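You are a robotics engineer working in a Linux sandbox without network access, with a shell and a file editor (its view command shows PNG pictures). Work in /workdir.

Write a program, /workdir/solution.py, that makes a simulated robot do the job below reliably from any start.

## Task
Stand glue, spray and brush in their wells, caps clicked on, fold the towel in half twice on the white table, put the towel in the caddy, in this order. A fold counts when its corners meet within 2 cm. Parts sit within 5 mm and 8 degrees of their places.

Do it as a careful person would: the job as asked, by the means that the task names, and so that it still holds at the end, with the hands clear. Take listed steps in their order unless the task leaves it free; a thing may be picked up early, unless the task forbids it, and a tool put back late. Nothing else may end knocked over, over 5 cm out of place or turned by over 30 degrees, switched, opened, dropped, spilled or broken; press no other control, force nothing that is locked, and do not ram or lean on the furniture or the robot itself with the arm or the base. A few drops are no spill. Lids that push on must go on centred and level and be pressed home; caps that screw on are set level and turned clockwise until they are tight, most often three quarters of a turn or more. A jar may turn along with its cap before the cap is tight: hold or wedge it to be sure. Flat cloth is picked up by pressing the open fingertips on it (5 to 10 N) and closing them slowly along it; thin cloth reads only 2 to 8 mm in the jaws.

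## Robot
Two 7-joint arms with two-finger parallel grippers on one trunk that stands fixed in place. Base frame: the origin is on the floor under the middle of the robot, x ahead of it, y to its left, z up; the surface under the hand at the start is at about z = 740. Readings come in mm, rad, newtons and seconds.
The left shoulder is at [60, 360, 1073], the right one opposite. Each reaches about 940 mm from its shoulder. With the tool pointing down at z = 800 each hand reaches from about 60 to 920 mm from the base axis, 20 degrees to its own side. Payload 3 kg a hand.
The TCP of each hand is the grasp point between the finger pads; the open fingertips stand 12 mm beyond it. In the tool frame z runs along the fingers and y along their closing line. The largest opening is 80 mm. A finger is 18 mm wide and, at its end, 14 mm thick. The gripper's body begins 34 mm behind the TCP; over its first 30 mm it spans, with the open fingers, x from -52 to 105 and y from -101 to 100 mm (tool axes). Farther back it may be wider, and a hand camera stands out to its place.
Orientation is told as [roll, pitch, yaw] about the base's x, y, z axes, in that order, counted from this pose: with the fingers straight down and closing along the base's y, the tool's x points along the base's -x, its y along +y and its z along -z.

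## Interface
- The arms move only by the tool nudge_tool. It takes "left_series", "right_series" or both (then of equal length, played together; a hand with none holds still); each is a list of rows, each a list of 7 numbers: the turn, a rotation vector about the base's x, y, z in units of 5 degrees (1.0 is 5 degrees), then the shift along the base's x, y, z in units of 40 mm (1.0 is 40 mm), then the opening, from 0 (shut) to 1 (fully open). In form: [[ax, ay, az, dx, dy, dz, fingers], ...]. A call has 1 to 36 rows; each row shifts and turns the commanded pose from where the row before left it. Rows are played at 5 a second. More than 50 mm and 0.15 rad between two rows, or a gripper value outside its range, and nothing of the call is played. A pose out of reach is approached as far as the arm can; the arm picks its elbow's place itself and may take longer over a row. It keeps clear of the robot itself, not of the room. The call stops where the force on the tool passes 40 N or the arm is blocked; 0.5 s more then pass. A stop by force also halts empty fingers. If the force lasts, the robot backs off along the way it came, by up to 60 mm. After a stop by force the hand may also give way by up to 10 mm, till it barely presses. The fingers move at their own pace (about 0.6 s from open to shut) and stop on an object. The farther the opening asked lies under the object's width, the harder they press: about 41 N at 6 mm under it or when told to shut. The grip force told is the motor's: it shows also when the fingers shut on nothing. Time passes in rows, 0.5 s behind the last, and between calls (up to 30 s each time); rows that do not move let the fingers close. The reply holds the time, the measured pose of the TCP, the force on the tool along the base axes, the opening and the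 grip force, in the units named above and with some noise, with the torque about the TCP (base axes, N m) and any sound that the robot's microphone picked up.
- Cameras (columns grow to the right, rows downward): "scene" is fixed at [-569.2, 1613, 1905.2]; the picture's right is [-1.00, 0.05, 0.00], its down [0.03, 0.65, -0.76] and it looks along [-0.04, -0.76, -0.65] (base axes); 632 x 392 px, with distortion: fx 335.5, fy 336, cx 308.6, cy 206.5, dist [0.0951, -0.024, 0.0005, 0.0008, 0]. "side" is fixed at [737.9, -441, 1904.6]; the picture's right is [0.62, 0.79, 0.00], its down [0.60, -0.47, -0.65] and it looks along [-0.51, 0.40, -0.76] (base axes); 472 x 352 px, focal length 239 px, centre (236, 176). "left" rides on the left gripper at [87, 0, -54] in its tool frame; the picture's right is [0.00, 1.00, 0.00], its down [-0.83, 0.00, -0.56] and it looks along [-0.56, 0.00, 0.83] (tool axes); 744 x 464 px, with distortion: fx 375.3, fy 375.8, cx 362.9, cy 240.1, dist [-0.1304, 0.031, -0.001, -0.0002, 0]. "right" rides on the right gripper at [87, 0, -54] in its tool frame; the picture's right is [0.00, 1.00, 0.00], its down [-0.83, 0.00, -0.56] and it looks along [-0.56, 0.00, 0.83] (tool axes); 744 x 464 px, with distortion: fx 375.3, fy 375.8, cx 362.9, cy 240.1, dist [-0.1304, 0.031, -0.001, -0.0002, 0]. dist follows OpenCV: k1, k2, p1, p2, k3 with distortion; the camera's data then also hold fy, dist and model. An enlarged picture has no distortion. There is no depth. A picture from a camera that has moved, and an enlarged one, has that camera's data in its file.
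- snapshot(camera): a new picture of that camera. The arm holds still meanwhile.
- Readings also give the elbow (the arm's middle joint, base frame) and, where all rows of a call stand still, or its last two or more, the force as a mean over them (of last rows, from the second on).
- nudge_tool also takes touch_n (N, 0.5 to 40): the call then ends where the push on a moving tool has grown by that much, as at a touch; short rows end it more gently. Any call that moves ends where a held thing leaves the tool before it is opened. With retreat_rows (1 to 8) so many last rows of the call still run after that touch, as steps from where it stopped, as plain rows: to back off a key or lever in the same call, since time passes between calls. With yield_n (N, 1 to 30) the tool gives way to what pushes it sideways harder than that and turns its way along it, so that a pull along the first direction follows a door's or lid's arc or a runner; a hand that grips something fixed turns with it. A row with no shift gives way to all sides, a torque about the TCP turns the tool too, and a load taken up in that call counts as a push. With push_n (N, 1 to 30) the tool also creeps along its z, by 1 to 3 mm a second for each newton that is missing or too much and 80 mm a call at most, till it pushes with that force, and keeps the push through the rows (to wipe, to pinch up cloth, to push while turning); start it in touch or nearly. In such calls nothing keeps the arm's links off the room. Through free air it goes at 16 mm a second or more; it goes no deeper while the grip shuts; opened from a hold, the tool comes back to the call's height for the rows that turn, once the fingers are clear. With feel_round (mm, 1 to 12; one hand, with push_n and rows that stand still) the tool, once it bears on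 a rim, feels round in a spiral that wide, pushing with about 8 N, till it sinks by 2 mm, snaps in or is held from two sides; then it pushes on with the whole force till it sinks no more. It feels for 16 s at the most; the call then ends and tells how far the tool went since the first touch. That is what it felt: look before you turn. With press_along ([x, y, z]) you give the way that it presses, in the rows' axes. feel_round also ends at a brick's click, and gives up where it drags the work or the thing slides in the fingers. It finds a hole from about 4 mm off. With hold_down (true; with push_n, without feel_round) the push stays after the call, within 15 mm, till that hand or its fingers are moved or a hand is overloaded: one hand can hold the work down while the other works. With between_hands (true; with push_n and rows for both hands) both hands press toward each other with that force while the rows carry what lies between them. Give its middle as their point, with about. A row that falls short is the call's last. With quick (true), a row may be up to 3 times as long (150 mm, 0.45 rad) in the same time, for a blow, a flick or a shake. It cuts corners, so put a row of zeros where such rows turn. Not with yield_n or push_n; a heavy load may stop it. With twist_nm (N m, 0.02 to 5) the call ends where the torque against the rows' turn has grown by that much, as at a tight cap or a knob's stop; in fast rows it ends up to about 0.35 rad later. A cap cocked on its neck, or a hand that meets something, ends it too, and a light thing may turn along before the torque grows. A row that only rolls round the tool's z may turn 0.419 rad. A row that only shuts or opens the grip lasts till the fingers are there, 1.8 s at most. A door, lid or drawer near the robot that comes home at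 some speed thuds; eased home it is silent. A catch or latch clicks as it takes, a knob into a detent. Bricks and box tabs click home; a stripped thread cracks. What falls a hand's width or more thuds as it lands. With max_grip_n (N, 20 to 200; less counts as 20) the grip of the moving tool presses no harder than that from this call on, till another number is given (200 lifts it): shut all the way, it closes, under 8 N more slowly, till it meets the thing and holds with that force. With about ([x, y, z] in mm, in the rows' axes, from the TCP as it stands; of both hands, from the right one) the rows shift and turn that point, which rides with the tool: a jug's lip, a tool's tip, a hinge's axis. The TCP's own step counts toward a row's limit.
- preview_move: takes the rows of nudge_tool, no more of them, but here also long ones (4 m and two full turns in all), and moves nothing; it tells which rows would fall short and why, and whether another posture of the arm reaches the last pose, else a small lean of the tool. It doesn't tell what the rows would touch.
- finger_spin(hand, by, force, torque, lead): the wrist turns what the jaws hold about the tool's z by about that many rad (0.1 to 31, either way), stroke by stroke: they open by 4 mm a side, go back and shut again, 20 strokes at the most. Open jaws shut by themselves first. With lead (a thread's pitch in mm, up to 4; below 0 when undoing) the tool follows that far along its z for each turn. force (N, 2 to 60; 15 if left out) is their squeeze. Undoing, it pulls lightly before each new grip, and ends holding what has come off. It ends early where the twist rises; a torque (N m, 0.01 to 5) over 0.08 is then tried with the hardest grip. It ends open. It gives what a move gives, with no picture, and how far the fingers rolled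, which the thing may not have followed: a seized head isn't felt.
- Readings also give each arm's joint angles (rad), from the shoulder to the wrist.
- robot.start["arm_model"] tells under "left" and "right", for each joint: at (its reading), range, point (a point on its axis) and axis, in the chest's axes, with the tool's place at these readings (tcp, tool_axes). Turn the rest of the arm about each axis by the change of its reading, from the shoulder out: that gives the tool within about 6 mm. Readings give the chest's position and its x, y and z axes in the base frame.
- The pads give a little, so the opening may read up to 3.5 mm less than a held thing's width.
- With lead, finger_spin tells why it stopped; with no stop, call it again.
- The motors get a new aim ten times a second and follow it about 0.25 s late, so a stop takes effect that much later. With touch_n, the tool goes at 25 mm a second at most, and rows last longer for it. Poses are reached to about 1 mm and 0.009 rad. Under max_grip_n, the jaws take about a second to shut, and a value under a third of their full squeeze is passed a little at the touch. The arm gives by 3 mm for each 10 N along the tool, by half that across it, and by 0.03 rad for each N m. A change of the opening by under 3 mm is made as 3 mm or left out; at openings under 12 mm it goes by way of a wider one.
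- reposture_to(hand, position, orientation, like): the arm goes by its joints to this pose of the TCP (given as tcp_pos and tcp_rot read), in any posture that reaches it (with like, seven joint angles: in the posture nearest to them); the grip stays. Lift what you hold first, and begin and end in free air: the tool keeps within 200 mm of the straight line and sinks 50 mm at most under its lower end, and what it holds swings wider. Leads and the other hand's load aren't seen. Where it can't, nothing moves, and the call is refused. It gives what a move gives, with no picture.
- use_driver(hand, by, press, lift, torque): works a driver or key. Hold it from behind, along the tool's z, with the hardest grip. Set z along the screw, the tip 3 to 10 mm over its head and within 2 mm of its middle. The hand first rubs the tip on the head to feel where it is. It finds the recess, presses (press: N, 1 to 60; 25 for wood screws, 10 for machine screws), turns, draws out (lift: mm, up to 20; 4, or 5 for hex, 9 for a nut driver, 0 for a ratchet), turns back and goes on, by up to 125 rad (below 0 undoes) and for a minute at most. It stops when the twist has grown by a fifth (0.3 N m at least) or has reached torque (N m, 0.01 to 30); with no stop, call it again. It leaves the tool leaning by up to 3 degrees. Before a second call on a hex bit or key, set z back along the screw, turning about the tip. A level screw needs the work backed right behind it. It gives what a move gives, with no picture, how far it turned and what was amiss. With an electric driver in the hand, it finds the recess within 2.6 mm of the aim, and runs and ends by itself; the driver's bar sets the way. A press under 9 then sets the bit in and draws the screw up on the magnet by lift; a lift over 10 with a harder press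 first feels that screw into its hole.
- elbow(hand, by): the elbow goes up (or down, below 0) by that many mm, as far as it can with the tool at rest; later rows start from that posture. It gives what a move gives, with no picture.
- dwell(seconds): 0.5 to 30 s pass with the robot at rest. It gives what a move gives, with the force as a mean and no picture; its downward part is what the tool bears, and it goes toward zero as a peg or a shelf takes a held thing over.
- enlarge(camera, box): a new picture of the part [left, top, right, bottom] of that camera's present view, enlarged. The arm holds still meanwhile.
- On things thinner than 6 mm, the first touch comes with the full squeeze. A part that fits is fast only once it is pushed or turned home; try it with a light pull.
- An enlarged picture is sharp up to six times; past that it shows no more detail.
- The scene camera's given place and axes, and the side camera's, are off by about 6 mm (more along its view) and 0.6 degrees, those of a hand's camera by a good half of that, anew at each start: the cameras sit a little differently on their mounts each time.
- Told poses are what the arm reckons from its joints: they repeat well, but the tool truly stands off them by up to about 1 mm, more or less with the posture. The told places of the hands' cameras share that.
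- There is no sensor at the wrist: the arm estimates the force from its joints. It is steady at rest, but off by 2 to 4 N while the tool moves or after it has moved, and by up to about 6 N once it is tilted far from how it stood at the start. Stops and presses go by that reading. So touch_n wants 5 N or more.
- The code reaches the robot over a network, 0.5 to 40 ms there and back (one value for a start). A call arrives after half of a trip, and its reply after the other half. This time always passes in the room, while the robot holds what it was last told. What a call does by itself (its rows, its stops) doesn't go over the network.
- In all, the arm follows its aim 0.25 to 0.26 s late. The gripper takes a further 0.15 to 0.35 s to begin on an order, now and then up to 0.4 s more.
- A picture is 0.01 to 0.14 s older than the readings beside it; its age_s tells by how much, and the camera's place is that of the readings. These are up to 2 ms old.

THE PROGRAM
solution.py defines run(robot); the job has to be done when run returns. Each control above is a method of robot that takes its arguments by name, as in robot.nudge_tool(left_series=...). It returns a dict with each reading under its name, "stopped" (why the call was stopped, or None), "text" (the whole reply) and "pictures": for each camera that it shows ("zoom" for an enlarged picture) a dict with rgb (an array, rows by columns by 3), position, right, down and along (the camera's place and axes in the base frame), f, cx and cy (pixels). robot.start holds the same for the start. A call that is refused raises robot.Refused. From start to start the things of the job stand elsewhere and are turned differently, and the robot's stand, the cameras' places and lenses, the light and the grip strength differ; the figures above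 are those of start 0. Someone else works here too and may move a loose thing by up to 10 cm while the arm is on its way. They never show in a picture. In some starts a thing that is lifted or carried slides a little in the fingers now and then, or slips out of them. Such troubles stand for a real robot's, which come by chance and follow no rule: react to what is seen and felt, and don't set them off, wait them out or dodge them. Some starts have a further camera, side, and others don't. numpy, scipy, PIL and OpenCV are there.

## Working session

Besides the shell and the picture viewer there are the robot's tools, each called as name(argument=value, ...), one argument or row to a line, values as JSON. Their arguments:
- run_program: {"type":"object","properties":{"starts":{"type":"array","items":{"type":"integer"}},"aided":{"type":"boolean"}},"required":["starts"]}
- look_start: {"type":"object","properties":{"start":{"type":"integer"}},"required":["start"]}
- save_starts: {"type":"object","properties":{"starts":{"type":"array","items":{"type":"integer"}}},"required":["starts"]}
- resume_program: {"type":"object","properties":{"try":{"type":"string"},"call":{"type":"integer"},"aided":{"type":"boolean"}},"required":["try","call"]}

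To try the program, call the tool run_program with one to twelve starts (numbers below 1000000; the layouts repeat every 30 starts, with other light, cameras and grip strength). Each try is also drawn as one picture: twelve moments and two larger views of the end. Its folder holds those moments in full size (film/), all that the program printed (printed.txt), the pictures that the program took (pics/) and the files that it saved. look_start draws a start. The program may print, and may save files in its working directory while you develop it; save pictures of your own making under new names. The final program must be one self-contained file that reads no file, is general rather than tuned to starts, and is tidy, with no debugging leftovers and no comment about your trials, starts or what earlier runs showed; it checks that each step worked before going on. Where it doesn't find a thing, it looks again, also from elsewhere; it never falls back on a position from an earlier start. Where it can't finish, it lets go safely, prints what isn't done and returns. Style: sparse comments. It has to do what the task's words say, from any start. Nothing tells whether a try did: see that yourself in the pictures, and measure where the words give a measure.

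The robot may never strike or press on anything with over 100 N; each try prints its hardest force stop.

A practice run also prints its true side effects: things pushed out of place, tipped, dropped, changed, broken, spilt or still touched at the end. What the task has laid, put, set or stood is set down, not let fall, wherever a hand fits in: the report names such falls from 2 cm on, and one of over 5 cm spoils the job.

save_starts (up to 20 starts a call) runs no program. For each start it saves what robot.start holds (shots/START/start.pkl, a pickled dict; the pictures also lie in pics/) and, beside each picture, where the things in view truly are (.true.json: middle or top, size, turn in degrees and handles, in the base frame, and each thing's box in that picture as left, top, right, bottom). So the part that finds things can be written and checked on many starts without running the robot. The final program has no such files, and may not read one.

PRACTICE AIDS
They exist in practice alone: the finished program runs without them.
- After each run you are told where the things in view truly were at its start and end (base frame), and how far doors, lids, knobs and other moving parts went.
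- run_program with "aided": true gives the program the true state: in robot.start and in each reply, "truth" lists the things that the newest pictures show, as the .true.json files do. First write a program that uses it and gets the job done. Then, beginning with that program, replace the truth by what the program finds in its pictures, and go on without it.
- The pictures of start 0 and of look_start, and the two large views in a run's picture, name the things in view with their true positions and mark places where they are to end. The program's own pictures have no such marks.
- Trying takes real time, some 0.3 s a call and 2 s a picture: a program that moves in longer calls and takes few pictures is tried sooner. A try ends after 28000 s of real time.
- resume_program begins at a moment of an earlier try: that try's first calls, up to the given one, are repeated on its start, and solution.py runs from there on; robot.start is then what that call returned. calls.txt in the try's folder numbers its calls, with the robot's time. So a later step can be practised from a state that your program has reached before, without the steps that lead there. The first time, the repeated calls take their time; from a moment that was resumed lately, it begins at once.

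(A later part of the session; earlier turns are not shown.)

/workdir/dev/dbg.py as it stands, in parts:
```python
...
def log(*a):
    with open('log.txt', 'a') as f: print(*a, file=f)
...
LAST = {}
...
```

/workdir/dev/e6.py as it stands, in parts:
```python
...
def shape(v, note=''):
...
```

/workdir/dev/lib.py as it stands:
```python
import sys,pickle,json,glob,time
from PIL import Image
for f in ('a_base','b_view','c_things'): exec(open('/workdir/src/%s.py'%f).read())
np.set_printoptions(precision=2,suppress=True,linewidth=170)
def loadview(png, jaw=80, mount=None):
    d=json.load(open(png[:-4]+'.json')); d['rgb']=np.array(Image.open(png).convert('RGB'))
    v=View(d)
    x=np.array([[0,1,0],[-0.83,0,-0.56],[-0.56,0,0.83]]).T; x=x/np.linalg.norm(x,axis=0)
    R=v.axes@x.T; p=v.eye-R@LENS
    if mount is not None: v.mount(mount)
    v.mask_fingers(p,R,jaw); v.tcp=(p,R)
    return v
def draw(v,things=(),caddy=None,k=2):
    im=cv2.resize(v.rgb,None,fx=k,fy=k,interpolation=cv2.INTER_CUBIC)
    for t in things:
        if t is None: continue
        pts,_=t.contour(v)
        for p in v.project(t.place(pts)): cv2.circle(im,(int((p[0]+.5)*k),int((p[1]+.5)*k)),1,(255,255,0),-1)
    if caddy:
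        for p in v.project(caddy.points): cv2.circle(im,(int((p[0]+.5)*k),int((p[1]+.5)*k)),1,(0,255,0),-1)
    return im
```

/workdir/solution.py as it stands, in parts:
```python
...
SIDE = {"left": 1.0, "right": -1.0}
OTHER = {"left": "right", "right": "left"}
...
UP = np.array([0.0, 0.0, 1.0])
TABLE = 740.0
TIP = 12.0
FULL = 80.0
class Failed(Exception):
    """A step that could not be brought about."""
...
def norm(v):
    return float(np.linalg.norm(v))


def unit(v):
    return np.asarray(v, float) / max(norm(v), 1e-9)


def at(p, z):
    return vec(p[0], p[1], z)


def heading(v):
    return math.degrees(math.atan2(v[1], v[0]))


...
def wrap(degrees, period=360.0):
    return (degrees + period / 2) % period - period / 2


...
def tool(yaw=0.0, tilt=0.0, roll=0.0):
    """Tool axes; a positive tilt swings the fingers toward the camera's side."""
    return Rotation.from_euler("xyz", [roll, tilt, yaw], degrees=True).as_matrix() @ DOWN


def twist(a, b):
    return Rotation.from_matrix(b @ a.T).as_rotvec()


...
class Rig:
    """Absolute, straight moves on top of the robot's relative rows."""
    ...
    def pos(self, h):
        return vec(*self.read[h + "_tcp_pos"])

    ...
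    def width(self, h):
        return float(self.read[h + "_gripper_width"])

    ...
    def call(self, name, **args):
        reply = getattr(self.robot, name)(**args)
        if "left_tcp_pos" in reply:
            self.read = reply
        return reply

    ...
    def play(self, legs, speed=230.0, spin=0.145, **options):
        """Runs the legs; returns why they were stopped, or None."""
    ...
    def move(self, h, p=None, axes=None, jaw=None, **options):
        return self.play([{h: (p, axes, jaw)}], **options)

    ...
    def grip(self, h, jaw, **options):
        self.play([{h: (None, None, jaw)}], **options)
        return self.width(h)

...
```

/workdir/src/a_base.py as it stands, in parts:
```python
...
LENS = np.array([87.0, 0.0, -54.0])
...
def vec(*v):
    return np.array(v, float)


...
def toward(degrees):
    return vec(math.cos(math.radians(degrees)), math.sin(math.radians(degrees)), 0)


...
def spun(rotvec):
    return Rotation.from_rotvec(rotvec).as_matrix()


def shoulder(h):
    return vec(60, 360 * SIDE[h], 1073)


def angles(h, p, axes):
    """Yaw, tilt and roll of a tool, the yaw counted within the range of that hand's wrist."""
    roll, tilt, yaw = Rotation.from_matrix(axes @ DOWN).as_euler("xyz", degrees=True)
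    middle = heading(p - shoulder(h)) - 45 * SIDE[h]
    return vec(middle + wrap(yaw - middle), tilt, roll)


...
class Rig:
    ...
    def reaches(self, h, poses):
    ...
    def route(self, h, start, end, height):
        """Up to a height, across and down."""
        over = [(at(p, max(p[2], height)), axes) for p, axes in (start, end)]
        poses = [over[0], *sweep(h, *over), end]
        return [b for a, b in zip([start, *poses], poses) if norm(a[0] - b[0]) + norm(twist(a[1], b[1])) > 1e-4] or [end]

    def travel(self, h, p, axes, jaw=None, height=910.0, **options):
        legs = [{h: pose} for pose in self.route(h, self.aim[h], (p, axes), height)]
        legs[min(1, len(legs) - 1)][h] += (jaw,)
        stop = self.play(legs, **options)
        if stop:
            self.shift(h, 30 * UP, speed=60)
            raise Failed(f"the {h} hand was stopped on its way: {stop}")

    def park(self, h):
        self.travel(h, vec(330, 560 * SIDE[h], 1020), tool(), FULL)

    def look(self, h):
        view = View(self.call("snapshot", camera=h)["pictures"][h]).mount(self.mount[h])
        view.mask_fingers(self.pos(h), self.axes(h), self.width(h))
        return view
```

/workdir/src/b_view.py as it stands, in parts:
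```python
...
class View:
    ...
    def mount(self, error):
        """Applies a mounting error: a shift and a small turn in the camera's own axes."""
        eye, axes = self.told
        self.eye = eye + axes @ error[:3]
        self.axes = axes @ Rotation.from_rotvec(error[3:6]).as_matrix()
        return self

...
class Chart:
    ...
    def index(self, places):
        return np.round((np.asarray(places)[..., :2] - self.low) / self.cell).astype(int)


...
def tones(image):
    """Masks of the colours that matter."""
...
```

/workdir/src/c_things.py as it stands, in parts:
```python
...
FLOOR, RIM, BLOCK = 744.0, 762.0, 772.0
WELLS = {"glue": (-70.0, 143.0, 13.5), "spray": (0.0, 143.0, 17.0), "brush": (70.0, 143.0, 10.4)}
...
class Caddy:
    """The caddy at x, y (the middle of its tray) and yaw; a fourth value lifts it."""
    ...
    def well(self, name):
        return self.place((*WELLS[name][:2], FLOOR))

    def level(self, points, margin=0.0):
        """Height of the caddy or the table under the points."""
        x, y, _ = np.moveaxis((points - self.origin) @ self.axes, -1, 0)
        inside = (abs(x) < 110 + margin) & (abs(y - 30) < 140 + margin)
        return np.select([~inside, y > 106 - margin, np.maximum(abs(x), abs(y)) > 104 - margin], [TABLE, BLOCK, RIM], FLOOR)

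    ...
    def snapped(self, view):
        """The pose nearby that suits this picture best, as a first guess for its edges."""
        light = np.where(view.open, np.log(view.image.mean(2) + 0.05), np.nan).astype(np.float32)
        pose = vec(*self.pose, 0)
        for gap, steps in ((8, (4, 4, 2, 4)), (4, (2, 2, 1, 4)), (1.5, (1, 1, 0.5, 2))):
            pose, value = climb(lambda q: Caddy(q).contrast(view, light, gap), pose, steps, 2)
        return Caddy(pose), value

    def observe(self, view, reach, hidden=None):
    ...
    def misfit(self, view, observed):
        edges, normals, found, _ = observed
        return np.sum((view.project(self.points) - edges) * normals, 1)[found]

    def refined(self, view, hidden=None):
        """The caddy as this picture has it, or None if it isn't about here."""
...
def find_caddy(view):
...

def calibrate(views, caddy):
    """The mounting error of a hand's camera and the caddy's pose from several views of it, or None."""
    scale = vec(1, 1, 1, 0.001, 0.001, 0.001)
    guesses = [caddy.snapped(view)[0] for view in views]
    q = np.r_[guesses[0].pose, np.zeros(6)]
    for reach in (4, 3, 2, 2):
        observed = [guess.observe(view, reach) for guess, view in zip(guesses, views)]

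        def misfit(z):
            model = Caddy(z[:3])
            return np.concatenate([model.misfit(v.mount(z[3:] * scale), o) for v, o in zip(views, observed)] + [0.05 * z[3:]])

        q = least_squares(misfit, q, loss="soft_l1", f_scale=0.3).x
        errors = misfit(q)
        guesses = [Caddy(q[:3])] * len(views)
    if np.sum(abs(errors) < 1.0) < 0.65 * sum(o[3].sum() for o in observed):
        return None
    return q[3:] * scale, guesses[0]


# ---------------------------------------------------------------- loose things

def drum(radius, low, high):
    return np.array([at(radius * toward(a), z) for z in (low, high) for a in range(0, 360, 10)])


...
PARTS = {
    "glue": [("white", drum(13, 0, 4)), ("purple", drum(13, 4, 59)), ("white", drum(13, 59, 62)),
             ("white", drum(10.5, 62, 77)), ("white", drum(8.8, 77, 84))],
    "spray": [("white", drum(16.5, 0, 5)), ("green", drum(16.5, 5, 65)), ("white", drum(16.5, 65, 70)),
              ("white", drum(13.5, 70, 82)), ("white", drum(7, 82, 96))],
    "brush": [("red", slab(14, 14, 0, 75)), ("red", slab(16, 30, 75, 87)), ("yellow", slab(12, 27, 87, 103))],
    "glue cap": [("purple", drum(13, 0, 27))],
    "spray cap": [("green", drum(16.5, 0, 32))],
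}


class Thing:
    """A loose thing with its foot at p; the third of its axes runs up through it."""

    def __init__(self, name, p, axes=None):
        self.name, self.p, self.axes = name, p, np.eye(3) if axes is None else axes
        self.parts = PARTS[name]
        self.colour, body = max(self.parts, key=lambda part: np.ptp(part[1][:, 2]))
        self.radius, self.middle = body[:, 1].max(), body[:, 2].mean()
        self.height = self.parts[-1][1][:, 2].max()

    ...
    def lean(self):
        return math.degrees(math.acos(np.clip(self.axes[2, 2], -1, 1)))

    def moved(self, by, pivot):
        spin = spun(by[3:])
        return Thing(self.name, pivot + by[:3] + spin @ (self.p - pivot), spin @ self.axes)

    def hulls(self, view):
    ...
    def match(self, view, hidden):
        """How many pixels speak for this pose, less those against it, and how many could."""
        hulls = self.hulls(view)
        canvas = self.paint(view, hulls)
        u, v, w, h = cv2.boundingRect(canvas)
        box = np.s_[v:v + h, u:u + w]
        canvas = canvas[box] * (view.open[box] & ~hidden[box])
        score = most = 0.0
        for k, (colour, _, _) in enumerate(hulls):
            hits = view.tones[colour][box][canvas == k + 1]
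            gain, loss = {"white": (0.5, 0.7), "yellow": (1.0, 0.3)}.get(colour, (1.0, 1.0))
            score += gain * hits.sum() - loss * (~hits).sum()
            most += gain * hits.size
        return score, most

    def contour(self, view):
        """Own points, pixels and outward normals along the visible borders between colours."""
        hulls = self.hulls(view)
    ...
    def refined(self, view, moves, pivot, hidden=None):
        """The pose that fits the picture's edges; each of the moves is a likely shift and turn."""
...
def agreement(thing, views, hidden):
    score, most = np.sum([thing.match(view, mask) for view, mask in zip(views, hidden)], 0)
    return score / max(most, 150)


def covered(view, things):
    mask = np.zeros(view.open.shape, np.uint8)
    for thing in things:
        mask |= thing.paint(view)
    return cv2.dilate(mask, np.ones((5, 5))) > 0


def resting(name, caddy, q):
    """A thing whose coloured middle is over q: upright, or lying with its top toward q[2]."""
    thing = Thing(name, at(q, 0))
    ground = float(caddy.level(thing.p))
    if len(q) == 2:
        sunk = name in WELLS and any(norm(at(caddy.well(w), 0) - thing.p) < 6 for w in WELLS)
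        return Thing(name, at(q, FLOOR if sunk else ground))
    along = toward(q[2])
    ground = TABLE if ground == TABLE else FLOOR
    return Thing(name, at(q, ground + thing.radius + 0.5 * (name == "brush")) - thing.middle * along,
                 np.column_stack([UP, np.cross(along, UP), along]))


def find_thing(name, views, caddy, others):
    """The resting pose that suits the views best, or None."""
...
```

View /workdir/view/a.png

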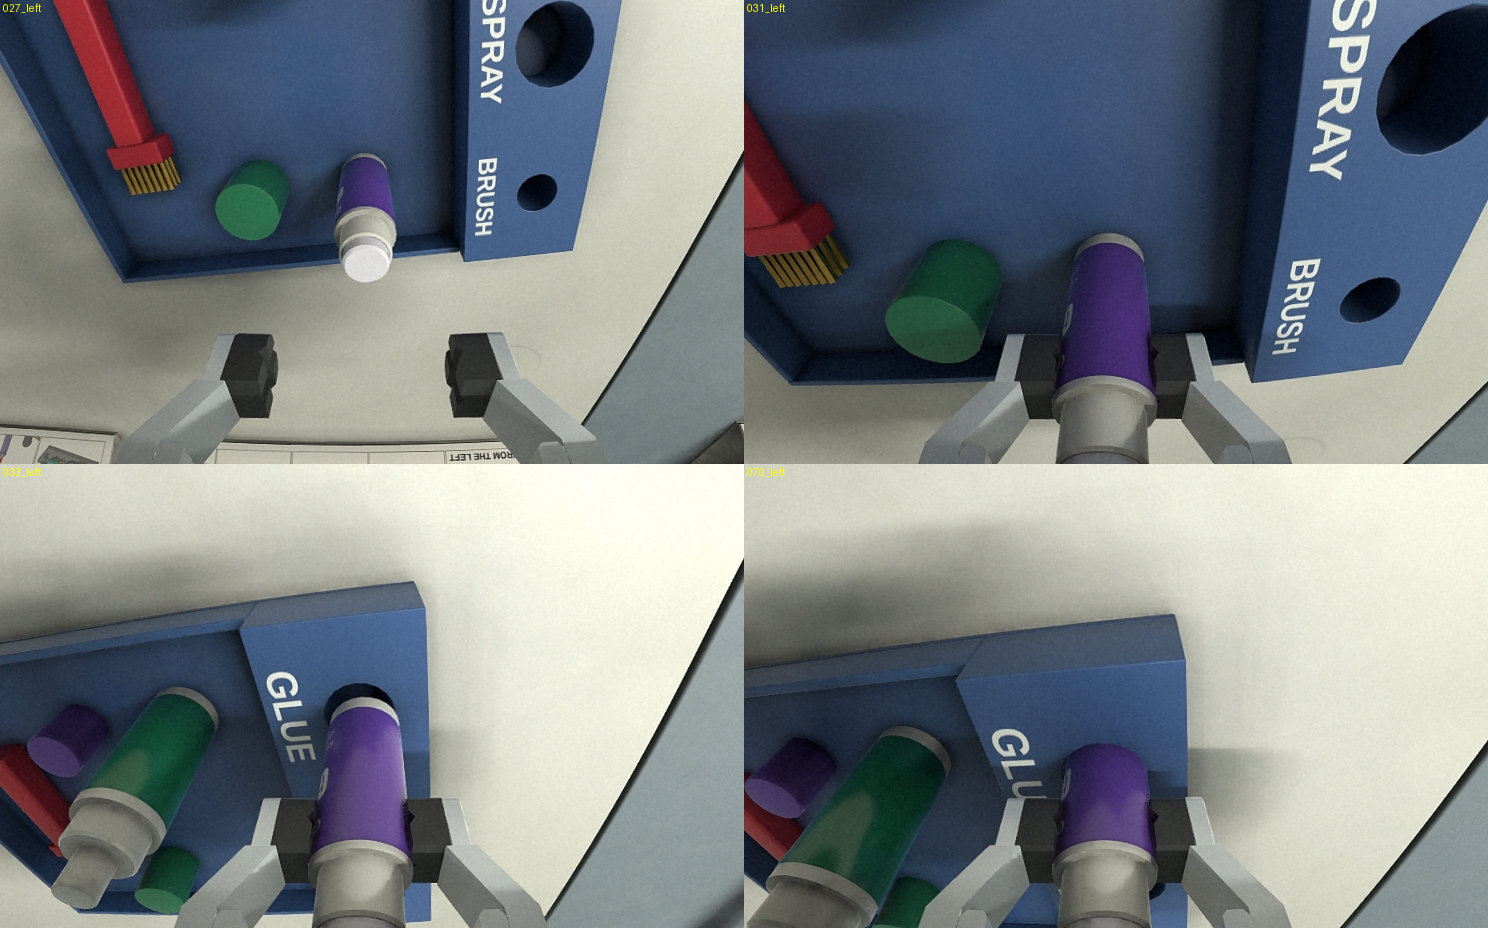

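```bash
cd /workdir && cat > dev/fit2.py <<'EOF'
exec(open('/workdir/dev/lib.py').read())
vs=[loadview(f) for f in sorted(glob.glob('/workdir/runs/014_start0/pics/*_left.png'))[1:]]+[loadview('/workdir/runs/015_start0/pics/%03d_left.png'%i) for i in (5,7,10)]+[loadview('/workdir/runs/015_start0/pics/027_left.png',50)]
def setdims(d):
    hw,yf,yw,xw,r1,r2,r3,zr,hw2,yn=d
    rays = np.array([toward(a) for a in range(0, 360, 9)])
    points = [vec(x, yw, BLOCK) + r * rays for x, r in ((-xw,r1),(0,r2),(xw,r3))]
    sides = [((-100, yf, BLOCK), (100, yf, BLOCK), 90, 30), ((-100, yn, zr), (100, yn, zr), -90, 20)]
    for x in (1,-1):
        sides += [((x*hw, 112, BLOCK), (x*hw, 164, BLOCK), 0, 10), ((x*hw2, -100, zr), (x*hw2, 90, zr), 0, 20)]
    for a, b, out, count in sides: points.append(np.linspace(a, b, count))
    Caddy.POINTS=np.vstack(points)
d=vec(110,170,143,70,13.5,17,10.4,764,110,-110); setdims(d)
c=Caddy((480.5,128.6,7.5))
sc=vec(1,1,1,.001,.001,.001); n=len(vs)
for lens in (0,1):
  setdims(d)
  gs=[c.snapped(v.mount(vec(-1.3,.5,-3.6,-12,8,-2)*sc))[0] for v in vs]
  q=np.r_[c.pose,d,-1.3,.5,-3.6,-12,8,-2,np.zeros(4),np.zeros(6*n)]
  L0=[(v.lens.copy(),v.dist.copy()) for v in vs]
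  for reach in (4,3,2,2):
    ob=[g.observe(v,reach) for g,v in zip(gs,vs)]
    def res(z):
        setdims(z[3:13]); m=Caddy(z[:3]); r=[[30*(z[5]-143)],0.1*z[13:19],z[19:23]*(0.05 if lens else 100),z[23:]*np.tile([2,2,2,1,1,1],n)]
        for i,(v,o) in enumerate(zip(vs,ob)):
            v.lens=L0[i][0]+np.array([[z[19],0,z[20]],[0,z[19],z[21]],[0,0,0]]); v.dist=L0[i][1]+vec(z[22]*.001,0,0,0,0)
            e=m.misfit(v.mount((z[13:19]+z[23+6*i:29+6*i])*sc),o)
            r.append(np.sign(e)*np.sqrt(np.log1p((e/.4)**2)))
        return np.concatenate(r)
    q=least_squares(res,q,max_nfev=25).x; res(q); gs=[Caddy(q[:3])]*n
  print('pose',q[:3],'dims',q[3:13],'\nmount',q[13:19],'lens',q[19:23]); print(np.c_[q[23:].reshape(-1,6),[np.median(abs(gs[0].misfit(v,o))) for v,o in zip(vs,ob)],[o[2].sum() for o in ob]])
  for v,l in zip(vs,L0): v.lens,v.dist=l
EOF
python3 dev/fit2.py
```

```text
pose [479.75 129.33   6.89] dims [ 109.35  169.63  143.     69.7    13.47   16.95   10.33  761.76  109.48 -109.39] 
mount [ 1.05  2.97 -4.5  -4.53  0.69  4.28] lens [-0. -0. -0. -0.]
[[  0.77   0.43  -0.34  -1.06   1.59   0.09   0.21 204.  ]
 [  0.41  -0.4    0.34   2.     0.74   1.21   0.02 185.  ]
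 [  0.24   0.33   0.04   1.58  -1.06  -0.73   0.24 187.  ]
 [ -0.38   0.32  -0.8   -1.88   1.22  -0.55   0.01 194.  ]
 [ -0.02  -0.48   0.04   0.97  -1.24   0.51   0.19 199.  ]
 [ -0.13  -0.13   0.46  -1.36  -1.65   1.47   0.23 192.  ]
 [  0.32  -0.43   0.61  -0.37   1.61  -1.95   0.02 199.  ]
 [ -0.51   0.53  -0.23  -1.92  -1.02  -0.82   0.01 208.  ]
 [ -0.14   0.69  -0.17  -0.9    0.3   -1.25   0.23 196.  ]
 [ -0.07  -0.17   0.12   1.59  -0.97   0.76   0.02 196.  ]
 [ -0.49  -0.68  -0.08   1.31   0.49   1.3    0.23 132.  ]]
pose [479.76 129.54   6.94] dims [ 109.61  169.69  143.     69.86   13.51   16.99   10.35  761.82  109.75 -110.18] 
mount [ 0.8   2.81 -3.88 -1.09 -1.54  3.4 ] lens [-1.67 -1.27 -1.57 -0.61]
[[  0.68   0.39  -0.2   -1.18   1.36  -0.27   0.23 203.  ]
 [  0.33  -0.43   0.31   1.53   0.88   0.71   0.02 185.  ]
 [  0.37   0.25  -0.05   1.09  -0.45  -1.1    0.24 187.  ]
 [ -0.44   0.32  -0.89  -1.58   0.94  -0.29   0.02 194.  ]
 [ -0.02  -0.49   0.09   1.03  -1.18   0.5    0.23 200.  ]
 [ -0.07  -0.08   0.34  -0.96  -1.81   1.84   0.24 192.  ]
 [  0.27  -0.41   0.56   0.28   1.49  -1.34   0.01 199.  ]
 [ -0.56   0.51  -0.07  -2.18  -0.92  -1.29   0.24 208.  ]
 [ -0.11   0.71  -0.17  -0.65  -0.04  -0.97   0.23 196.  ]
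 [ -0.05  -0.19   0.19   1.53  -1.04   0.74   0.02 196.  ]
 [ -0.39  -0.58  -0.12   1.09   0.75   1.5    0.22 132.  ]]
```

```bash
cd /workdir && python3 - <<'EOF'
s=open('src/c_things.py').read()
a=s.index('def calibrate'); b=s.index('# ---------------------------------------------------------------- loose')
s=s[:a]+'''def calibrate(views, caddy):
    """The mounting error of a hand's camera and the caddy's pose from several views of it, or None."""
    mount, posture = vec(2.2, 2.2, 3.5, 0.0035, 0.0035, 0.0035), vec(0.5, 0.5, 0.5, 0.0015, 0.0015, 0.0015)
    guesses = [caddy.snapped(view)[0] for view in views]
    q = np.r_[guesses[0].pose, np.zeros(6 + 6 * len(views))]
    for reach in (4, 3, 2):
        observed = [guess.observe(view, reach) for guess, view in zip(guesses, views)]

        def misfit(z):
            model, slack = Caddy(z[:3]), z[9:].reshape(-1, 6)
            return np.concatenate([model.misfit(view.mount(z[3:9] * mount + own * posture), seen)
                                   for view, own, seen in zip(views, slack, observed)])

        q = least_squares(lambda z: np.r_[np.arcsinh(misfit(z) / 0.3) * 0.5, z[3:]], q).x
        errors = misfit(q)
        guesses = [Caddy(q[:3])] * len(views)
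    if np.sum(abs(errors) < 1.0) < 0.65 * sum(seen[3].sum() for seen in observed):
        return None
    return q[3:9] * mount, guesses[0]


'''+s[b:]
open('src/c_things.py','w').write(s)
EOF
cat >> dev/lib.py <<'EOF'
COL={'blue':(0,0,160),'purple':(200,0,255),'green':(0,255,0),'red':(255,0,0),'yellow':(255,255,0),'orange':(255,128,0),'white':(200,200,200)}
def toneimg(v):
    im=np.zeros_like(v.rgb)
    for k,c in COL.items(): im[v.tones[k]]=c
    im[~v.open]//=3
    return im
EOF
python3 - <<'EOF'
exec(open('/workdir/dev/lib.py').read())
vs=[loadview('/workdir/runs/015_start0/pics/%03d_left.png'%i) for i in (5,7,10)]
c=find_caddy(vs[0]);t=time.time(); e,c=calibrate(vs,c); print(c.pose,e*vec(1,1,1,1e3,1e3,1e3),time.time()-t)
vs=vs[:2]+[loadview('/workdir/shots/%d/pics/000_left.png'%i) for i in (2,4,7,10,13,20,21)]
rows=[np.hstack([np.vstack([v.rgb[:340,100:650],toneimg(v)[:340,100:650]]) for v in vs[i:i+3]]) for i in (0,3,6)]
cv2.imwrite('/workdir/view/a.png',cv2.resize(np.vstack(rows),None,fx=.8,fy=.8,interpolation=cv2.INTER_AREA)[...,::-1])
EOF
```

```text
[479.17 129.66   7.01] [ 0.49  2.96 -5.96 -4.83  0.61  1.5 ] 0.32774806022644043
```

View /workdir/view/a.png

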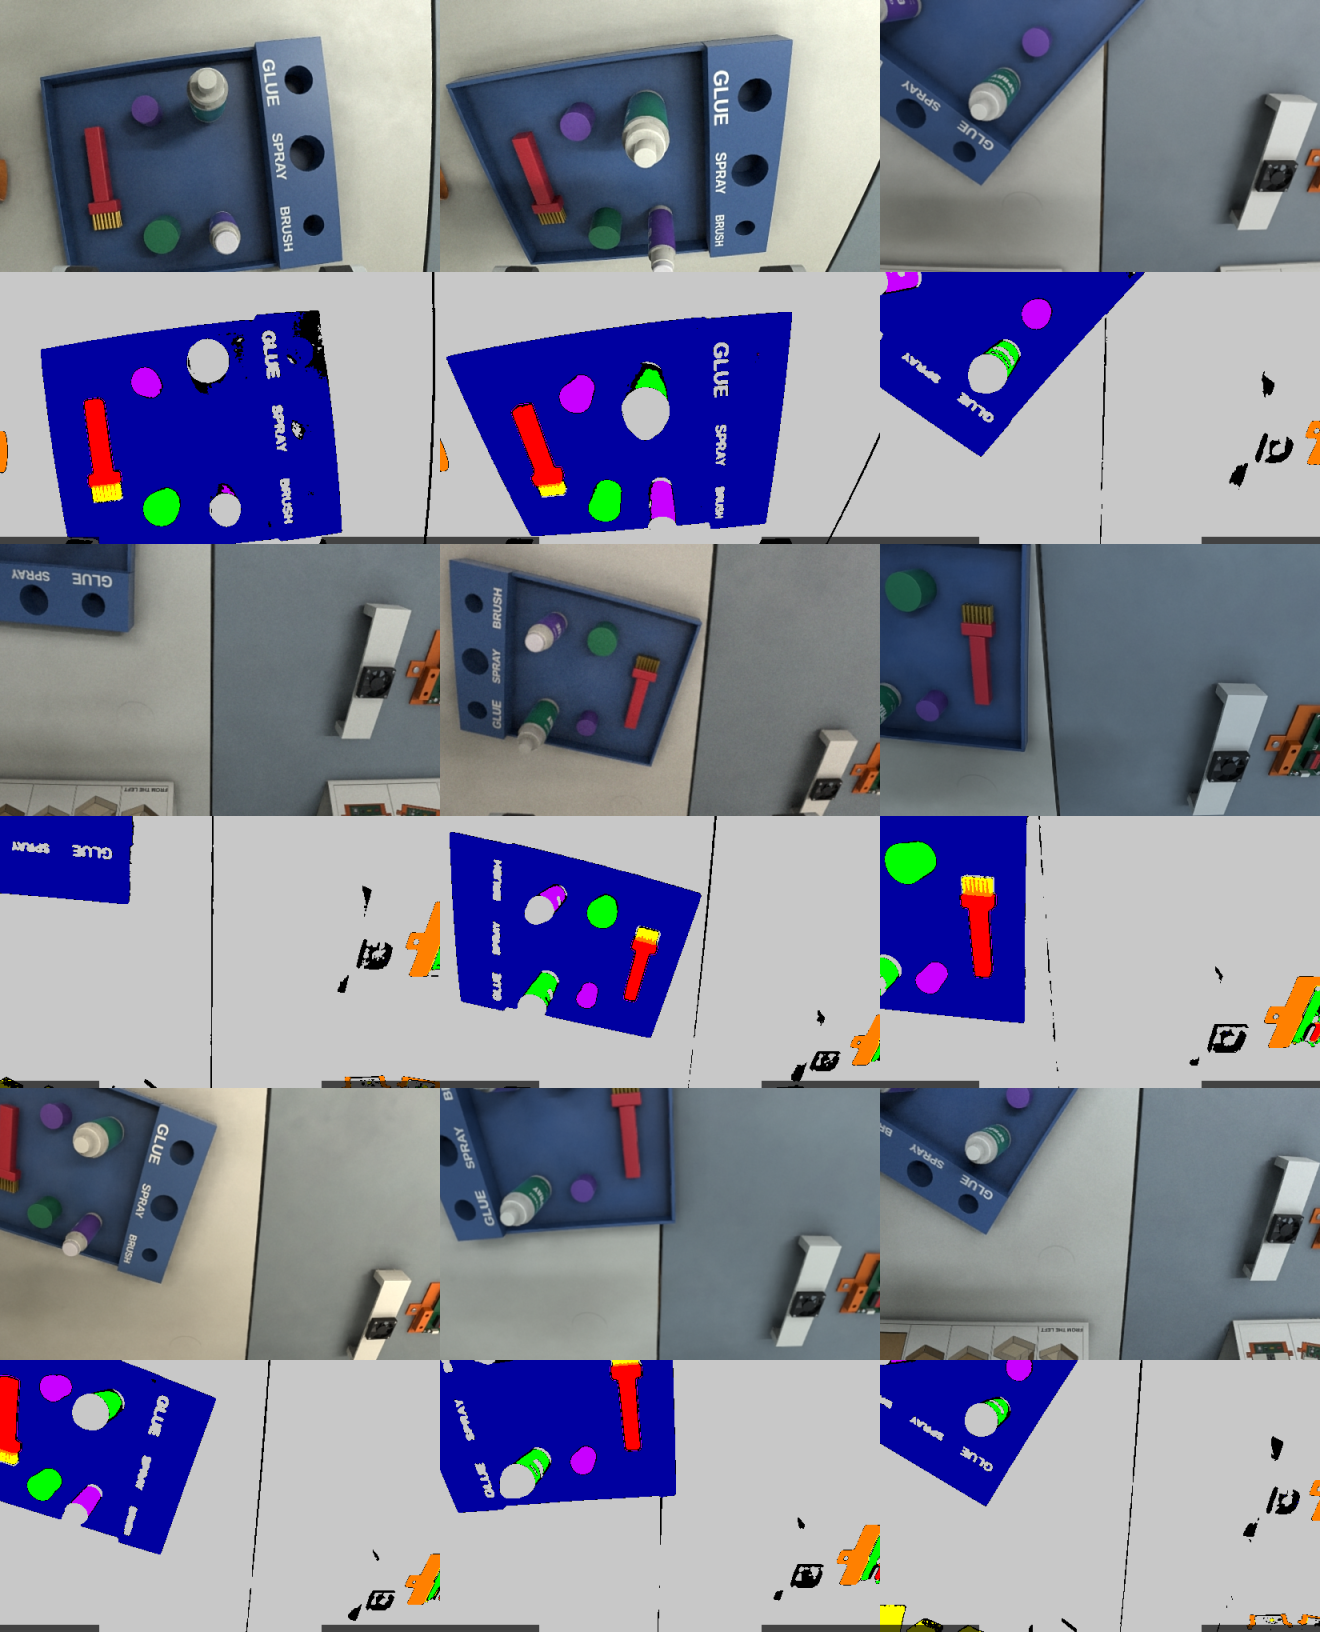

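```bash
cd /workdir && python3 - <<'EOF'
s=open('src/c_things.py').read()
s=s.replace('''    def __init__(self, name, p, axes=None):
        self.name, self.p, self.axes = name, p, np.eye(3) if axes is None else axes
        self.parts = PARTS[name]
''','''    def __init__(self, name, p, axes=None, parts=None):
        self.name, self.p, self.axes = name, p, np.eye(3) if axes is None else axes
        self.parts = parts or PARTS[name]
''')
s=s.replace('''        return Thing(self.name, pivot + by[:3] + spin @ (self.p - pivot), spin @ self.axes)
''','''        return Thing(self.name, pivot + by[:3] + spin @ (self.p - pivot), spin @ self.axes, self.parts)

    def carried(self, start, end):
        """Where it is once the hand that holds it has gone from one pose to another."""
        return self.moved(np.r_[end[0] - start[0], twist(start[1], end[1])], start[0])

    def discs(self):
        """Level discs (x, y, top, radius) that cover it from above."""
        rows = []
        for _, corners in self.parts:
            radius = np.hypot(corners[:, 0], corners[:, 1]).max()
            for z in np.linspace(corners[:, 2].min(), corners[:, 2].max(), 2 + int(np.ptp(corners[:, 2]) / 8)):
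                rows.append([*self.place((0, 0, z)) + UP * radius * math.sin(math.radians(self.lean())), radius])
        return np.array(rows)
''')
s=s.replace('''        score = most = 0.0
        for k, (colour, _, _) in enumerate(hulls):
            hits = view.tones[colour][box][canvas == k + 1]
            gain, loss = {"white": (0.5, 0.7), "yellow": (1.0, 0.3)}.get(colour, (1.0, 1.0))
            score += gain * hits.sum() - loss * (~hits).sum()
            most += gain * hits.size
''','''        score = most = 0.0
        # A glossy label loses its colour when it is seen along its length.
        facing = norm(np.cross(unit(view.eye - self.place((0, 0, self.middle))), self.axes[:, 2]))
        sure = np.clip(2.5 * facing - 0.6, 0.1, 1) if self.name in ("glue", "spray") else 1.0
        for k, (colour, _, _) in enumerate(hulls):
            hits = view.tones[colour][box][canvas == k + 1]
            gain, loss = {"white": (0.5, 0.7), "yellow": (1.0, 0.3)}.get(colour, (1.0, sure))
            score += gain * hits.sum() - loss * (~hits).sum()
            most += gain * (hits.sum() + min(loss / gain, 1) * (~hits).sum())
''')
s=s.replace('''    "spray cap": [("green", drum(16.5, 0, 32))],
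}
''','''    "spray cap": [("green", drum(16.5, 0, 32))],
}
SHOULDERS = {"glue": 62.0, "spray": 70.0}
''')
s=s.replace('''def resting(name, caddy, q):''','''def stowed(name, caddy, capped=False):
    """What shows of a thing that stands in its well."""
    parts = [(colour, np.maximum(corners, (-99, -99, BLOCK - FLOOR))) for colour, corners in PARTS[name]
             if corners[:, 2].max() > BLOCK - FLOOR and not (capped and corners[:, 2].max() > SHOULDERS[name])]
    if capped:
        parts += [(colour, corners + SHOULDERS[name] * UP) for colour, corners in PARTS[name + " cap"]]
    return Thing(name, caddy.well(name), caddy.axes, parts)


def resting(name, caddy, q):''')
open('src/c_things.py','w').write(s)
EOF
cat > src/d_stow.py <<'EOF'


# ---------------------------------------------------------------- glue, spray, brush and caps

ORDER = ("glue", "spray", "brush", "glue cap", "spray cap")
GRIP_HEIGHT = {"glue": 55.0, "spray": 66.0, "brush": 62.0, "glue cap": 21.0, "spray cap": 26.0}


def hand_points(opening):
    """Points on the skin of the fingers, gripper, camera and wrist, in the tool's axes."""
    near = opening / 2
    boxes = [(-32, 32, -101, 101, -105, -34), (-53, -30, -19, 19, -82, -43), (30, 105, -22, 22, -80, -40), (-50, 50, -50, 50, -260, -105)]
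    for s in (-1, 1):
        boxes += [(-9, 9, s * near, s * (near + 14), -10, TIP), (-11, 11, s * near, s * (near + 27), -34, -10)]
    points = []
    for box in boxes:
        lines = [np.linspace(a, b, 2 + int(abs(b - a) / 14)) for a, b in zip(box[::2], box[1::2])]
        grid = np.stack(np.meshgrid(*lines, indexing="ij"), -1)
        skin = np.ones(grid.shape[:3], bool)
        skin[1:-1, 1:-1, 1:-1] = False
        points.append(grid[skin])
    return np.vstack(points)


class Stower:
    def __init__(self, rig):
        self.rig, self.caddy, self.hand = rig, None, "left"
        self.done, self.loose, self.calibrated = set(), {}, set()

    # ------------------------------------------------------------ looking

    def use(self, h):
        if h != self.hand:
            self.rig.park(self.hand)
            self.hand = h
        if h not in self.calibrated:
            self.calibrate()

    def vantages(self, target, wishes):
        """Pictures of a place, for each wish (yaw, tilt, distance) from as near that yaw as the arm allows."""
        rig, h, views, used = self.rig, self.hand, [], []
        for yaw, tilt, distance in wishes:
            for change in (0, -30, 30, -60, 60, -90, -120, 90):
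                axes = tool(SIDE[h] * (yaw + change), tilt)
                p = target - distance * axes @ vec(-0.56, 0, 0.83) - axes @ LENS
                fresh = all(abs(yaw + change - a) > 50 or tilt != b for a, b in used)
                if fresh and 300 < norm((p - shoulder(h))[:2]) < 760 and rig.reaches(h, rig.route(h, rig.aim[h], (p, axes), 910)):
                    rig.travel(h, p, axes, FULL)
                    views.append(rig.look(h))
                    used.append((yaw + change, tilt))
                    break
        return views

    def seek_caddy(self):
        rig, h = self.rig, self.hand
        for x, y in ((470, 180), (540, 380), (500, -50), (620, 200), (400, 450), (500, -300)):
            for view in self.vantages(vec(x, y, TABLE), [(0, 28, 500)]):
                self.caddy = find_caddy(view)
                if self.caddy:
                    return
        raise Failed("the caddy was not found")

    def calibrate(self):
        for _ in range(3):
            if not self.caddy:
                self.seek_caddy()
            views = self.vantages(self.caddy.place((0, 40, FLOOR)), [(0, 28, 330), (0, 0, 320), (-90, 0, 320)])
            result = calibrate(views, self.caddy) if len(views) > 1 else None
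            if result:
                self.rig.mount[self.hand], self.caddy = result
                self.calibrated.add(self.hand)
                return
            self.caddy = None
        raise Failed("the caddy could not be measured")

    def standing(self):
        return {name: stowed(name, self.caddy, name + " cap" in self.done) for name in WELLS if name in self.done}

    def survey(self, attempt=0):
        """Finds the caddy again, checks what is stowed and finds what is loose."""
        for _ in range(3):
            yaw = -40 * (attempt % 3)
            views = self.vantages(self.caddy.place((0, 30, FLOOR)), [(yaw, 5, 330 + 50 * attempt), (yaw - 75, 5, 330 + 50 * attempt)])
            fits = [self.caddy.refined(view) for view in views]
            if fits and all(fits) and norm(fits[0].pose[:2] - fits[-1].pose[:2]) < 5:
                break
            self.seek_caddy()
        else:
            raise Failed("the caddy could not be measured")
        self.caddy = Caddy(np.mean([fit.pose for fit in fits], 0))
        blank = [np.zeros_like(view.open) for view in views]
        for name in WELLS:
            options = {(): 0.5, (name,): agreement(stowed(name, self.caddy), views, blank)}
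            if name in SHOULDERS:
                options[name, name + " cap"] = agreement(stowed(name, self.caddy, True), views, blank)
            log('  stowed?', name, np.round(list(options.values()), 2))
            self.done = self.done - {name, name + " cap"} | set(max(options, key=options.get))
        self.loose = {}
        for name in ORDER:
            if name not in self.done:
                thing = find_thing(name, views, self.caddy, self.others())
                if thing:
                    self.loose[name] = thing
                log('  found', name, thing and (thing.place((0, 0, thing.height / 2)).round(1), round(thing.lean())))

    def others(self, but=None):
        return [thing for name, thing in (self.standing() | self.loose).items() if name != but]

    # ------------------------------------------------------------ planning

    def headroom(self, points, things, margin=3.0):
        """How far the points stay above the table, the caddy and the things."""
        points = points[points[:, 2] < 900]
        if not len(points):
            return 50.0
        under = self.caddy.level(points, margin)
        if things:
            discs = np.vstack([thing.discs() for thing in things])
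            over = np.linalg.norm(points[:, None, :2] - discs[:, :2], axis=2) < discs[:, 3] + margin + 5
            under = np.maximum(under, (over * discs[:, 2]).max(1))
        return float((points[:, 2] - under).min())

    def room(self, pose, opening, things, margin=3.0):
        return self.headroom(pose[0] + hand_points(opening) @ pose[1].T, things, margin)

    def grasp(self, thing, axes):
        """The hand's place for a grip on the thing with these axes."""
        p = thing.place((0, 0, GRIP_HEIGHT[thing.name]))
        if thing.lean() > 45:
            lowest = (hand_points(0)[:, 2] > -11) * (hand_points(0) @ axes[2])
            rise = max(0, thing.p[2] - thing.radius + 2 - lowest.min() - p[2])
            p = p - axes[:, 2] * rise / -axes[2, 2]
        return p, axes

    def goal(self, name):
        """Where the thing's foot ends, and how far above that it first meets something."""
        if name in WELLS:
            return self.caddy.well(name), BLOCK - FLOOR
        bottle = self.standing()[name.split()[0]]
        return bottle.place((0, 0, SHOULDERS[bottle.name])), bottle.height - SHOULDERS[bottle.name]

    def options(self, thing, h):
        """Grips and the hand's poses at the goal, the most promising first."""
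        foot, _ = self.goal(thing.name)
        jaw = 2 * thing.radius + 18
        things = self.others(thing.name)
        easy = [heading(p - shoulder(h)) - 20 * SIDE[h] for p in (thing.p, foot)]
        lying = thing.lean() > 45
        if lying:
            grips = [(0.3 * (15 + tilt), tool(heading(thing.axes[:, 2]) + 180, tilt)) for tilt in (-15, -8)]
        else:
            grips = [(abs(a) / 60, tool(easy[0] + a)) for a in range(-105, 106, 15)]
        found = []
        for cost, axes in grips:
            pick = self.grasp(thing, axes)
            rooms = [self.room(pick, jaw, things, margin) for margin in (2, 9)]
            if rooms[0] < 1:
                continue
            cost += 2 * (rooms[1] < 1)
            yaw, tilt, _ = angles(h, *pick)
            for a in range(-180, 180, 15) if lying else range(-105, 106, 15):
                end = tool(easy[1] + a, tilt + 90 * lying)
                place = (foot + end @ axes.T @ (pick[0] - thing.p), end)
                strain = abs(wrap(easy[1] + a - heading(foot - shoulder(h)))) if lying else abs(a)
                if not lying or strain < 125:
                    found.append((cost + (abs(strain - 70) / 30 if lying else strain / 60 + abs(easy[1] + a - yaw) / 60), pick, place))
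        things = [other for other in things if other.name != thing.name.split()[0]]
        for strict in (True, False):
            for _, pick, place in sorted(found, key=lambda option: option[0]):
                if (self.room(place, jaw, things, 9) > 5) == strict and self.room(place, jaw, things) > 2:
                    yield pick, place

    def plan(self, thing):
        rig = self.rig
        for h in (self.hand, OTHER[self.hand]):
            for pick, place in itertools.islice(self.options(thing, h), 14):
                poses = rig.route(h, rig.aim[h], pick, 910) + rig.route(h, pick, place, 910)
                if rig.reaches(h, poses):
                    return h, pick, place
        raise Failed(f"no way to take the {thing.name} to its place")

    # ------------------------------------------------------------ handling

    def pose(self):
        return self.rig.pos(self.hand), self.rig.axes(self.hand)

    def take(self, thing, pick):
        """Looks once more from just above, grips, and returns the thing as it is held."""
        rig, h, name = self.rig, self.hand, thing.name
        rise = thing.discs()[:, 2].max() + TIP + 22 - pick[0][2]
        rig.travel(h, pick[0] + max(rise, 50) * UP, pick[1], 2 * thing.radius + 18)
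        view = rig.look(h)
        hidden = covered(view, self.others(name))
        moves = np.diag([3, 3, 0, 0, 0, 0.05 * (thing.lean() > 45)])
        seen = thing.refined(view, moves, thing.place((0, 0, thing.middle)), hidden)
        log('  pre', name, (seen.p - thing.p).round(1), round(agreement(seen, [view], [hidden]), 2))
        if agreement(seen, [view], [hidden]) < 0.5:
            raise Failed(f"the {name} is no longer where it was seen")
        p, axes = self.grasp(seen, seen.axes @ thing.axes.T @ pick[1])
        rig.move(h, at(p, seen.discs()[:, 2].max() + TIP + 6), axes, speed=80)
        if rig.move(h, p + rig.aim[h][0] - rig.pos(h), touch_n=8):
            raise Failed(f"the fingers met something beside the {name}")
        rig.grip(h, 0)
        if not self.holds(seen):
            raise Failed(f"the fingers missed the {name}")
        tr(rig, name)
        return self.in_hand(seen, rig.look(h), 0.1)

    def holds(self, thing):
        return -4 < self.rig.width(self.hand) - 2 * thing.radius < 2.5

    def in_hand(self, thing, view, slack):
        p, axes = self.pose()
        moves = np.zeros((5, 6))
        moves[0, :3], moves[1, :3] = 1.5 * axes[:, 1], 3 * unit(np.cross(axes[:, 1], UP))
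        moves[2, :3], moves[3, 3:], moves[4, 3:] = 3 * slack * UP, 0.06 * slack * axes[:, 1], 0.005 * axes[:, 0]
        fitted = thing.refined(view, moves, p)
        log('  held', thing.name, slack, 'change', (fitted.p - thing.p).round(1), 'foot', fitted.p.round(1), 'lean', round(fitted.lean(), 1), round(agreement(fitted, [view], [np.zeros_like(view.open)]), 2))
        return fitted

    def carry(self, held, place):
        """Takes it, as low as is safe, to just above its place."""
        rig, h = self.rig, self.hand
        start = self.pose()
        _, entry = self.goal(held.name)
        hover = (place[0] + (entry + 12) * UP, place[1])
        things, hand = self.others(held.name), hand_points(2 * held.radius)
        body = (held.place(np.vstack([corners for _, corners in held.parts])) - start[0]) @ start[1]
        for height in np.arange(max(start[0][2] + 15, hover[0][2]), 960, 10):
            poses = rig.route(h, start, hover, height)
            steps = [(a[0] + f * (b[0] - a[0]), spun(f * twist(a[1], b[1])) @ a[1])
                     for a, b in zip(poses, poses[1:]) for f in np.linspace(0, 1, 7)]
            if all(self.headroom(p + np.vstack([hand, body]) @ axes.T, things, 8) > 9 for p, axes in steps) and rig.reaches(h, poses):
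                break
        rig.travel(h, *hover, height=height, speed=130, spin=0.11)
        return held.carried(start, self.pose())

    def aim_at(self, held):
        """Steers the held thing upright over its place by sight; returns the foot's place there."""
        rig, h, name = self.rig, self.hand, held.name
        for gap in (7, 4, 3):
            if not self.holds(held):
                raise Failed(f"the {name} slipped out")
            view = rig.look(h)
            tr(rig, name, False)
            self.in_hand(held, view, 1.0)
            caddy = self.caddy.refined(view, covered(view, [held, *self.others(name)]))
            log('  caddy', caddy and (caddy.pose - self.caddy.pose).round(2))
            self.caddy = caddy or self.caddy
            foot, entry = self.goal(name)
            if name not in WELLS:
                bottle = self.standing()[name.split()[0]]
                seen = bottle.refined(view, np.diag([1, 1, 0, 0.003, 0.003, 0]), bottle.p, covered(view, [held]))
                log('  bottle', (seen.p - bottle.p).round(1))
                foot = seen.place((0, 0, SHOULDERS[bottle.name]))
            start = self.pose()
            spin = spun(np.cross(held.axes[:, 2], UP))
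            wish = foot + (entry + gap) * UP + spin @ (start[0] - held.p)
            log('  off', (held.p - foot).round(1))
            lag = rig.aim[h][0] - start[0]
            rig.move(h, wish + at(lag, 0), spin @ rig.aim[h][1], speed=40)
            held = held.carried(start, self.pose())
        log('  off', (held.p - foot).round(1))
        return held, foot

    def seat(self, held):
        rig, h, name = self.rig, self.hand, held.name
        held, foot = self.aim_at(held)
        end = self.pose()[0][2] - (held.p[2] - foot[2])
        axes = rig.aim[h][1]
        rig.move(h, at(rig.aim[h][0], end - 2), touch_n=6, speed=20)
        log('  left', round(rig.pos(h)[2] - end, 1))
        if name in WELLS:
            if rig.pos(h)[2] > end + 3:
                rig.play([{h: (), "rows": 10}], push_n=8, feel_round=4, press_along=[0, 0, -1])
                log('  left', round(rig.pos(h)[2] - end, 1))
        else:
            for force in (12, 20, 30):
                rig.move(h, at(rig.aim[h][0], end - 10), touch_n=force, speed=10)
                log('  left', round(rig.pos(h)[2] - end, 1))
                tr(rig, name)
        rig.play([{h: (None, None, 2 * held.radius + 12), "rows": 3, "slow": True}])
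        rig.move(h, None, None, 2 * held.radius + 26 if name == "brush" else None)
        rig.move(h, at(rig.aim[h][0], 900), speed=100)
        tr(rig, name)

    def run(self):
        rig = self.rig
        rig.park("right")
        self.use("left")
        tries = dict.fromkeys(ORDER, 0)
        while True:
            self.survey()
            name = next((name for name in ORDER if name not in self.done), None)
            if name is None:
                return
            tries[name] += 1
            if tries[name] > 2:
                raise Failed(f"the {name} could not be put in place")
            log('=== ', name)
            try:
                if name not in self.loose:
                    raise Failed(f"the {name} was not found")
                thing = self.loose[name]
                h, pick, place = self.plan(thing)
                log('  plan', h, angles(h, *pick).round(), angles(h, *place).round())
                self.use(h)
                self.seat(self.carry(self.take(thing, pick), place))
            except Failed as trouble:
                log('TROUBLE', trouble)
                tr(rig, name)
                rig.move(self.hand, None, None, min(FULL, rig.width(self.hand) + 25))
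                rig.move(self.hand, at(rig.aim[self.hand][0], max(910, rig.aim[self.hand][0][2])), speed=100)
EOF
cat >> dev/dbg.py <<'EOF'
TN = {'glue': 'glue stick', 'spray': 'bed spray', 'brush': 'nozzle brush'}
def tr(g, name, fresh=True):
    if 'truth' not in g.robot.start: return
    if fresh: g.call('snapshot', camera='side' if 'side' in g.robot.start['pictures'] else 'scene')
    t = LAST.get(TN.get(name, name)); c = LAST.get('caddyT')
    if t and c: log('   TRUE', name, t['centre'], 'tilt', t.get('tilt'), 'yaw', t.get('yaw'), '| caddy', c['top'], c['yaw'])
EOF
cat > dev/e13.py <<'EOF'
def run(robot):
    g = Rig(robot)
    try: Stower(g).run()
    except Failed as e: log('FAILED', e); print('FAILED', e)
EOF
cat > dev/mk.sh <<'EOF'
#!/bin/bash
cd /workdir; cat src/*.py dev/dbg.py dev/$1.py > solution.py; python3 -c "import ast;ast.parse(open('solution.py').read())"
EOF
cat > dev/lg.sh <<'EOF'
#!/bin/bash
# lg.sh start [run]: compact log
cd /workdir; d=$(ls -d runs/${2}*_start$1 | tail -1); grep -v "snapshot\|every row is in reach" $d/log.txt | sed 's/nudge_tool //; s/ w[0-9.]* t/ t/; s/; the commanded pose.*//; s/the force on the tool changed by as much as was asked/TOUCH/; s/stopped in row//' | cut -c1-${W:-220}
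EOF
chmod +x dev/*.sh; dev/mk.sh e13
```

```text
(no output)
```

run_program(
  starts=[0],
  aided=true,
)

```text
start 0: the program ran to its end; ended at 133 s after 112 calls; force stops 0; side effects: none; picture: runs/016_start0/film.png
truly, at the start (base frame, mm): glue stick middle [535.0, 191.0, 786.0], turned 7.0 degrees; bed spray middle [413.0, 177.0, 792.0], turned 7.0 degrees; nozzle brush middle [487.0, 67.0, 752.0], turned 97.0 degrees; glue cap middle [421.0, 117.0, 757.0], turned 7.0 degrees; spray cap middle [542.0, 132.0, 760.0], turned 7.0 degrees; towel middle [480.0, -156.0, 765.0], its own corners [[434.0, -187.0, 760.0], [498.0, -250.0, 758.0], [407.0, -207.0, 741.0], [508.0, -67.0, 741.0]], 18% lying open; white table top [646.0, -183.0, 740.0], turned -90.0 degrees; caddy top [480.0, 129.0, 744.0], turned 7.0 degrees; caddy middle [476.0, 159.0, 756.0], turned 7.0 degrees; box leaflet middle [935.0, 157.0, 873.0], turned -90.0 degrees; fan carrier middle [636.0, 639.0, 764.0], turned 0.0 degrees
truly, at the end (base frame, mm): glue stick middle [395.0, 261.0, 786.0], turned 11.0 degrees; bed spray middle [464.0, 269.0, 792.0], turned 21.0 degrees; nozzle brush middle [535.0, 277.0, 795.0], turned 0.0 degrees; glue cap middle [421.0, 115.0, 757.0], turned 6.0 degrees; spray cap middle [542.0, 128.0, 760.0], turned 6.0 degrees; towel middle [480.0, -156.0, 765.0], its own corners [[434.0, -187.0, 760.0], [498.0, -250.0, 758.0], [407.0, -207.0, 741.0], [508.0, -67.0, 741.0]], 18% lying open; white table top [646.0, -183.0, 740.0], turned -90.0 degrees; caddy top [479.0, 127.0, 744.0], turned 6.0 degrees; caddy middle [476.0, 157.0, 756.0], turned 6.0 degrees; folded teal t-shirt middle [461.0, -641.0, 771.0], turned -89.0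 degrees; folded teal t-shirt middle [469.0, -637.0, 750.0], turned -91.0 degrees
FAILED the brush could not be put in place
```

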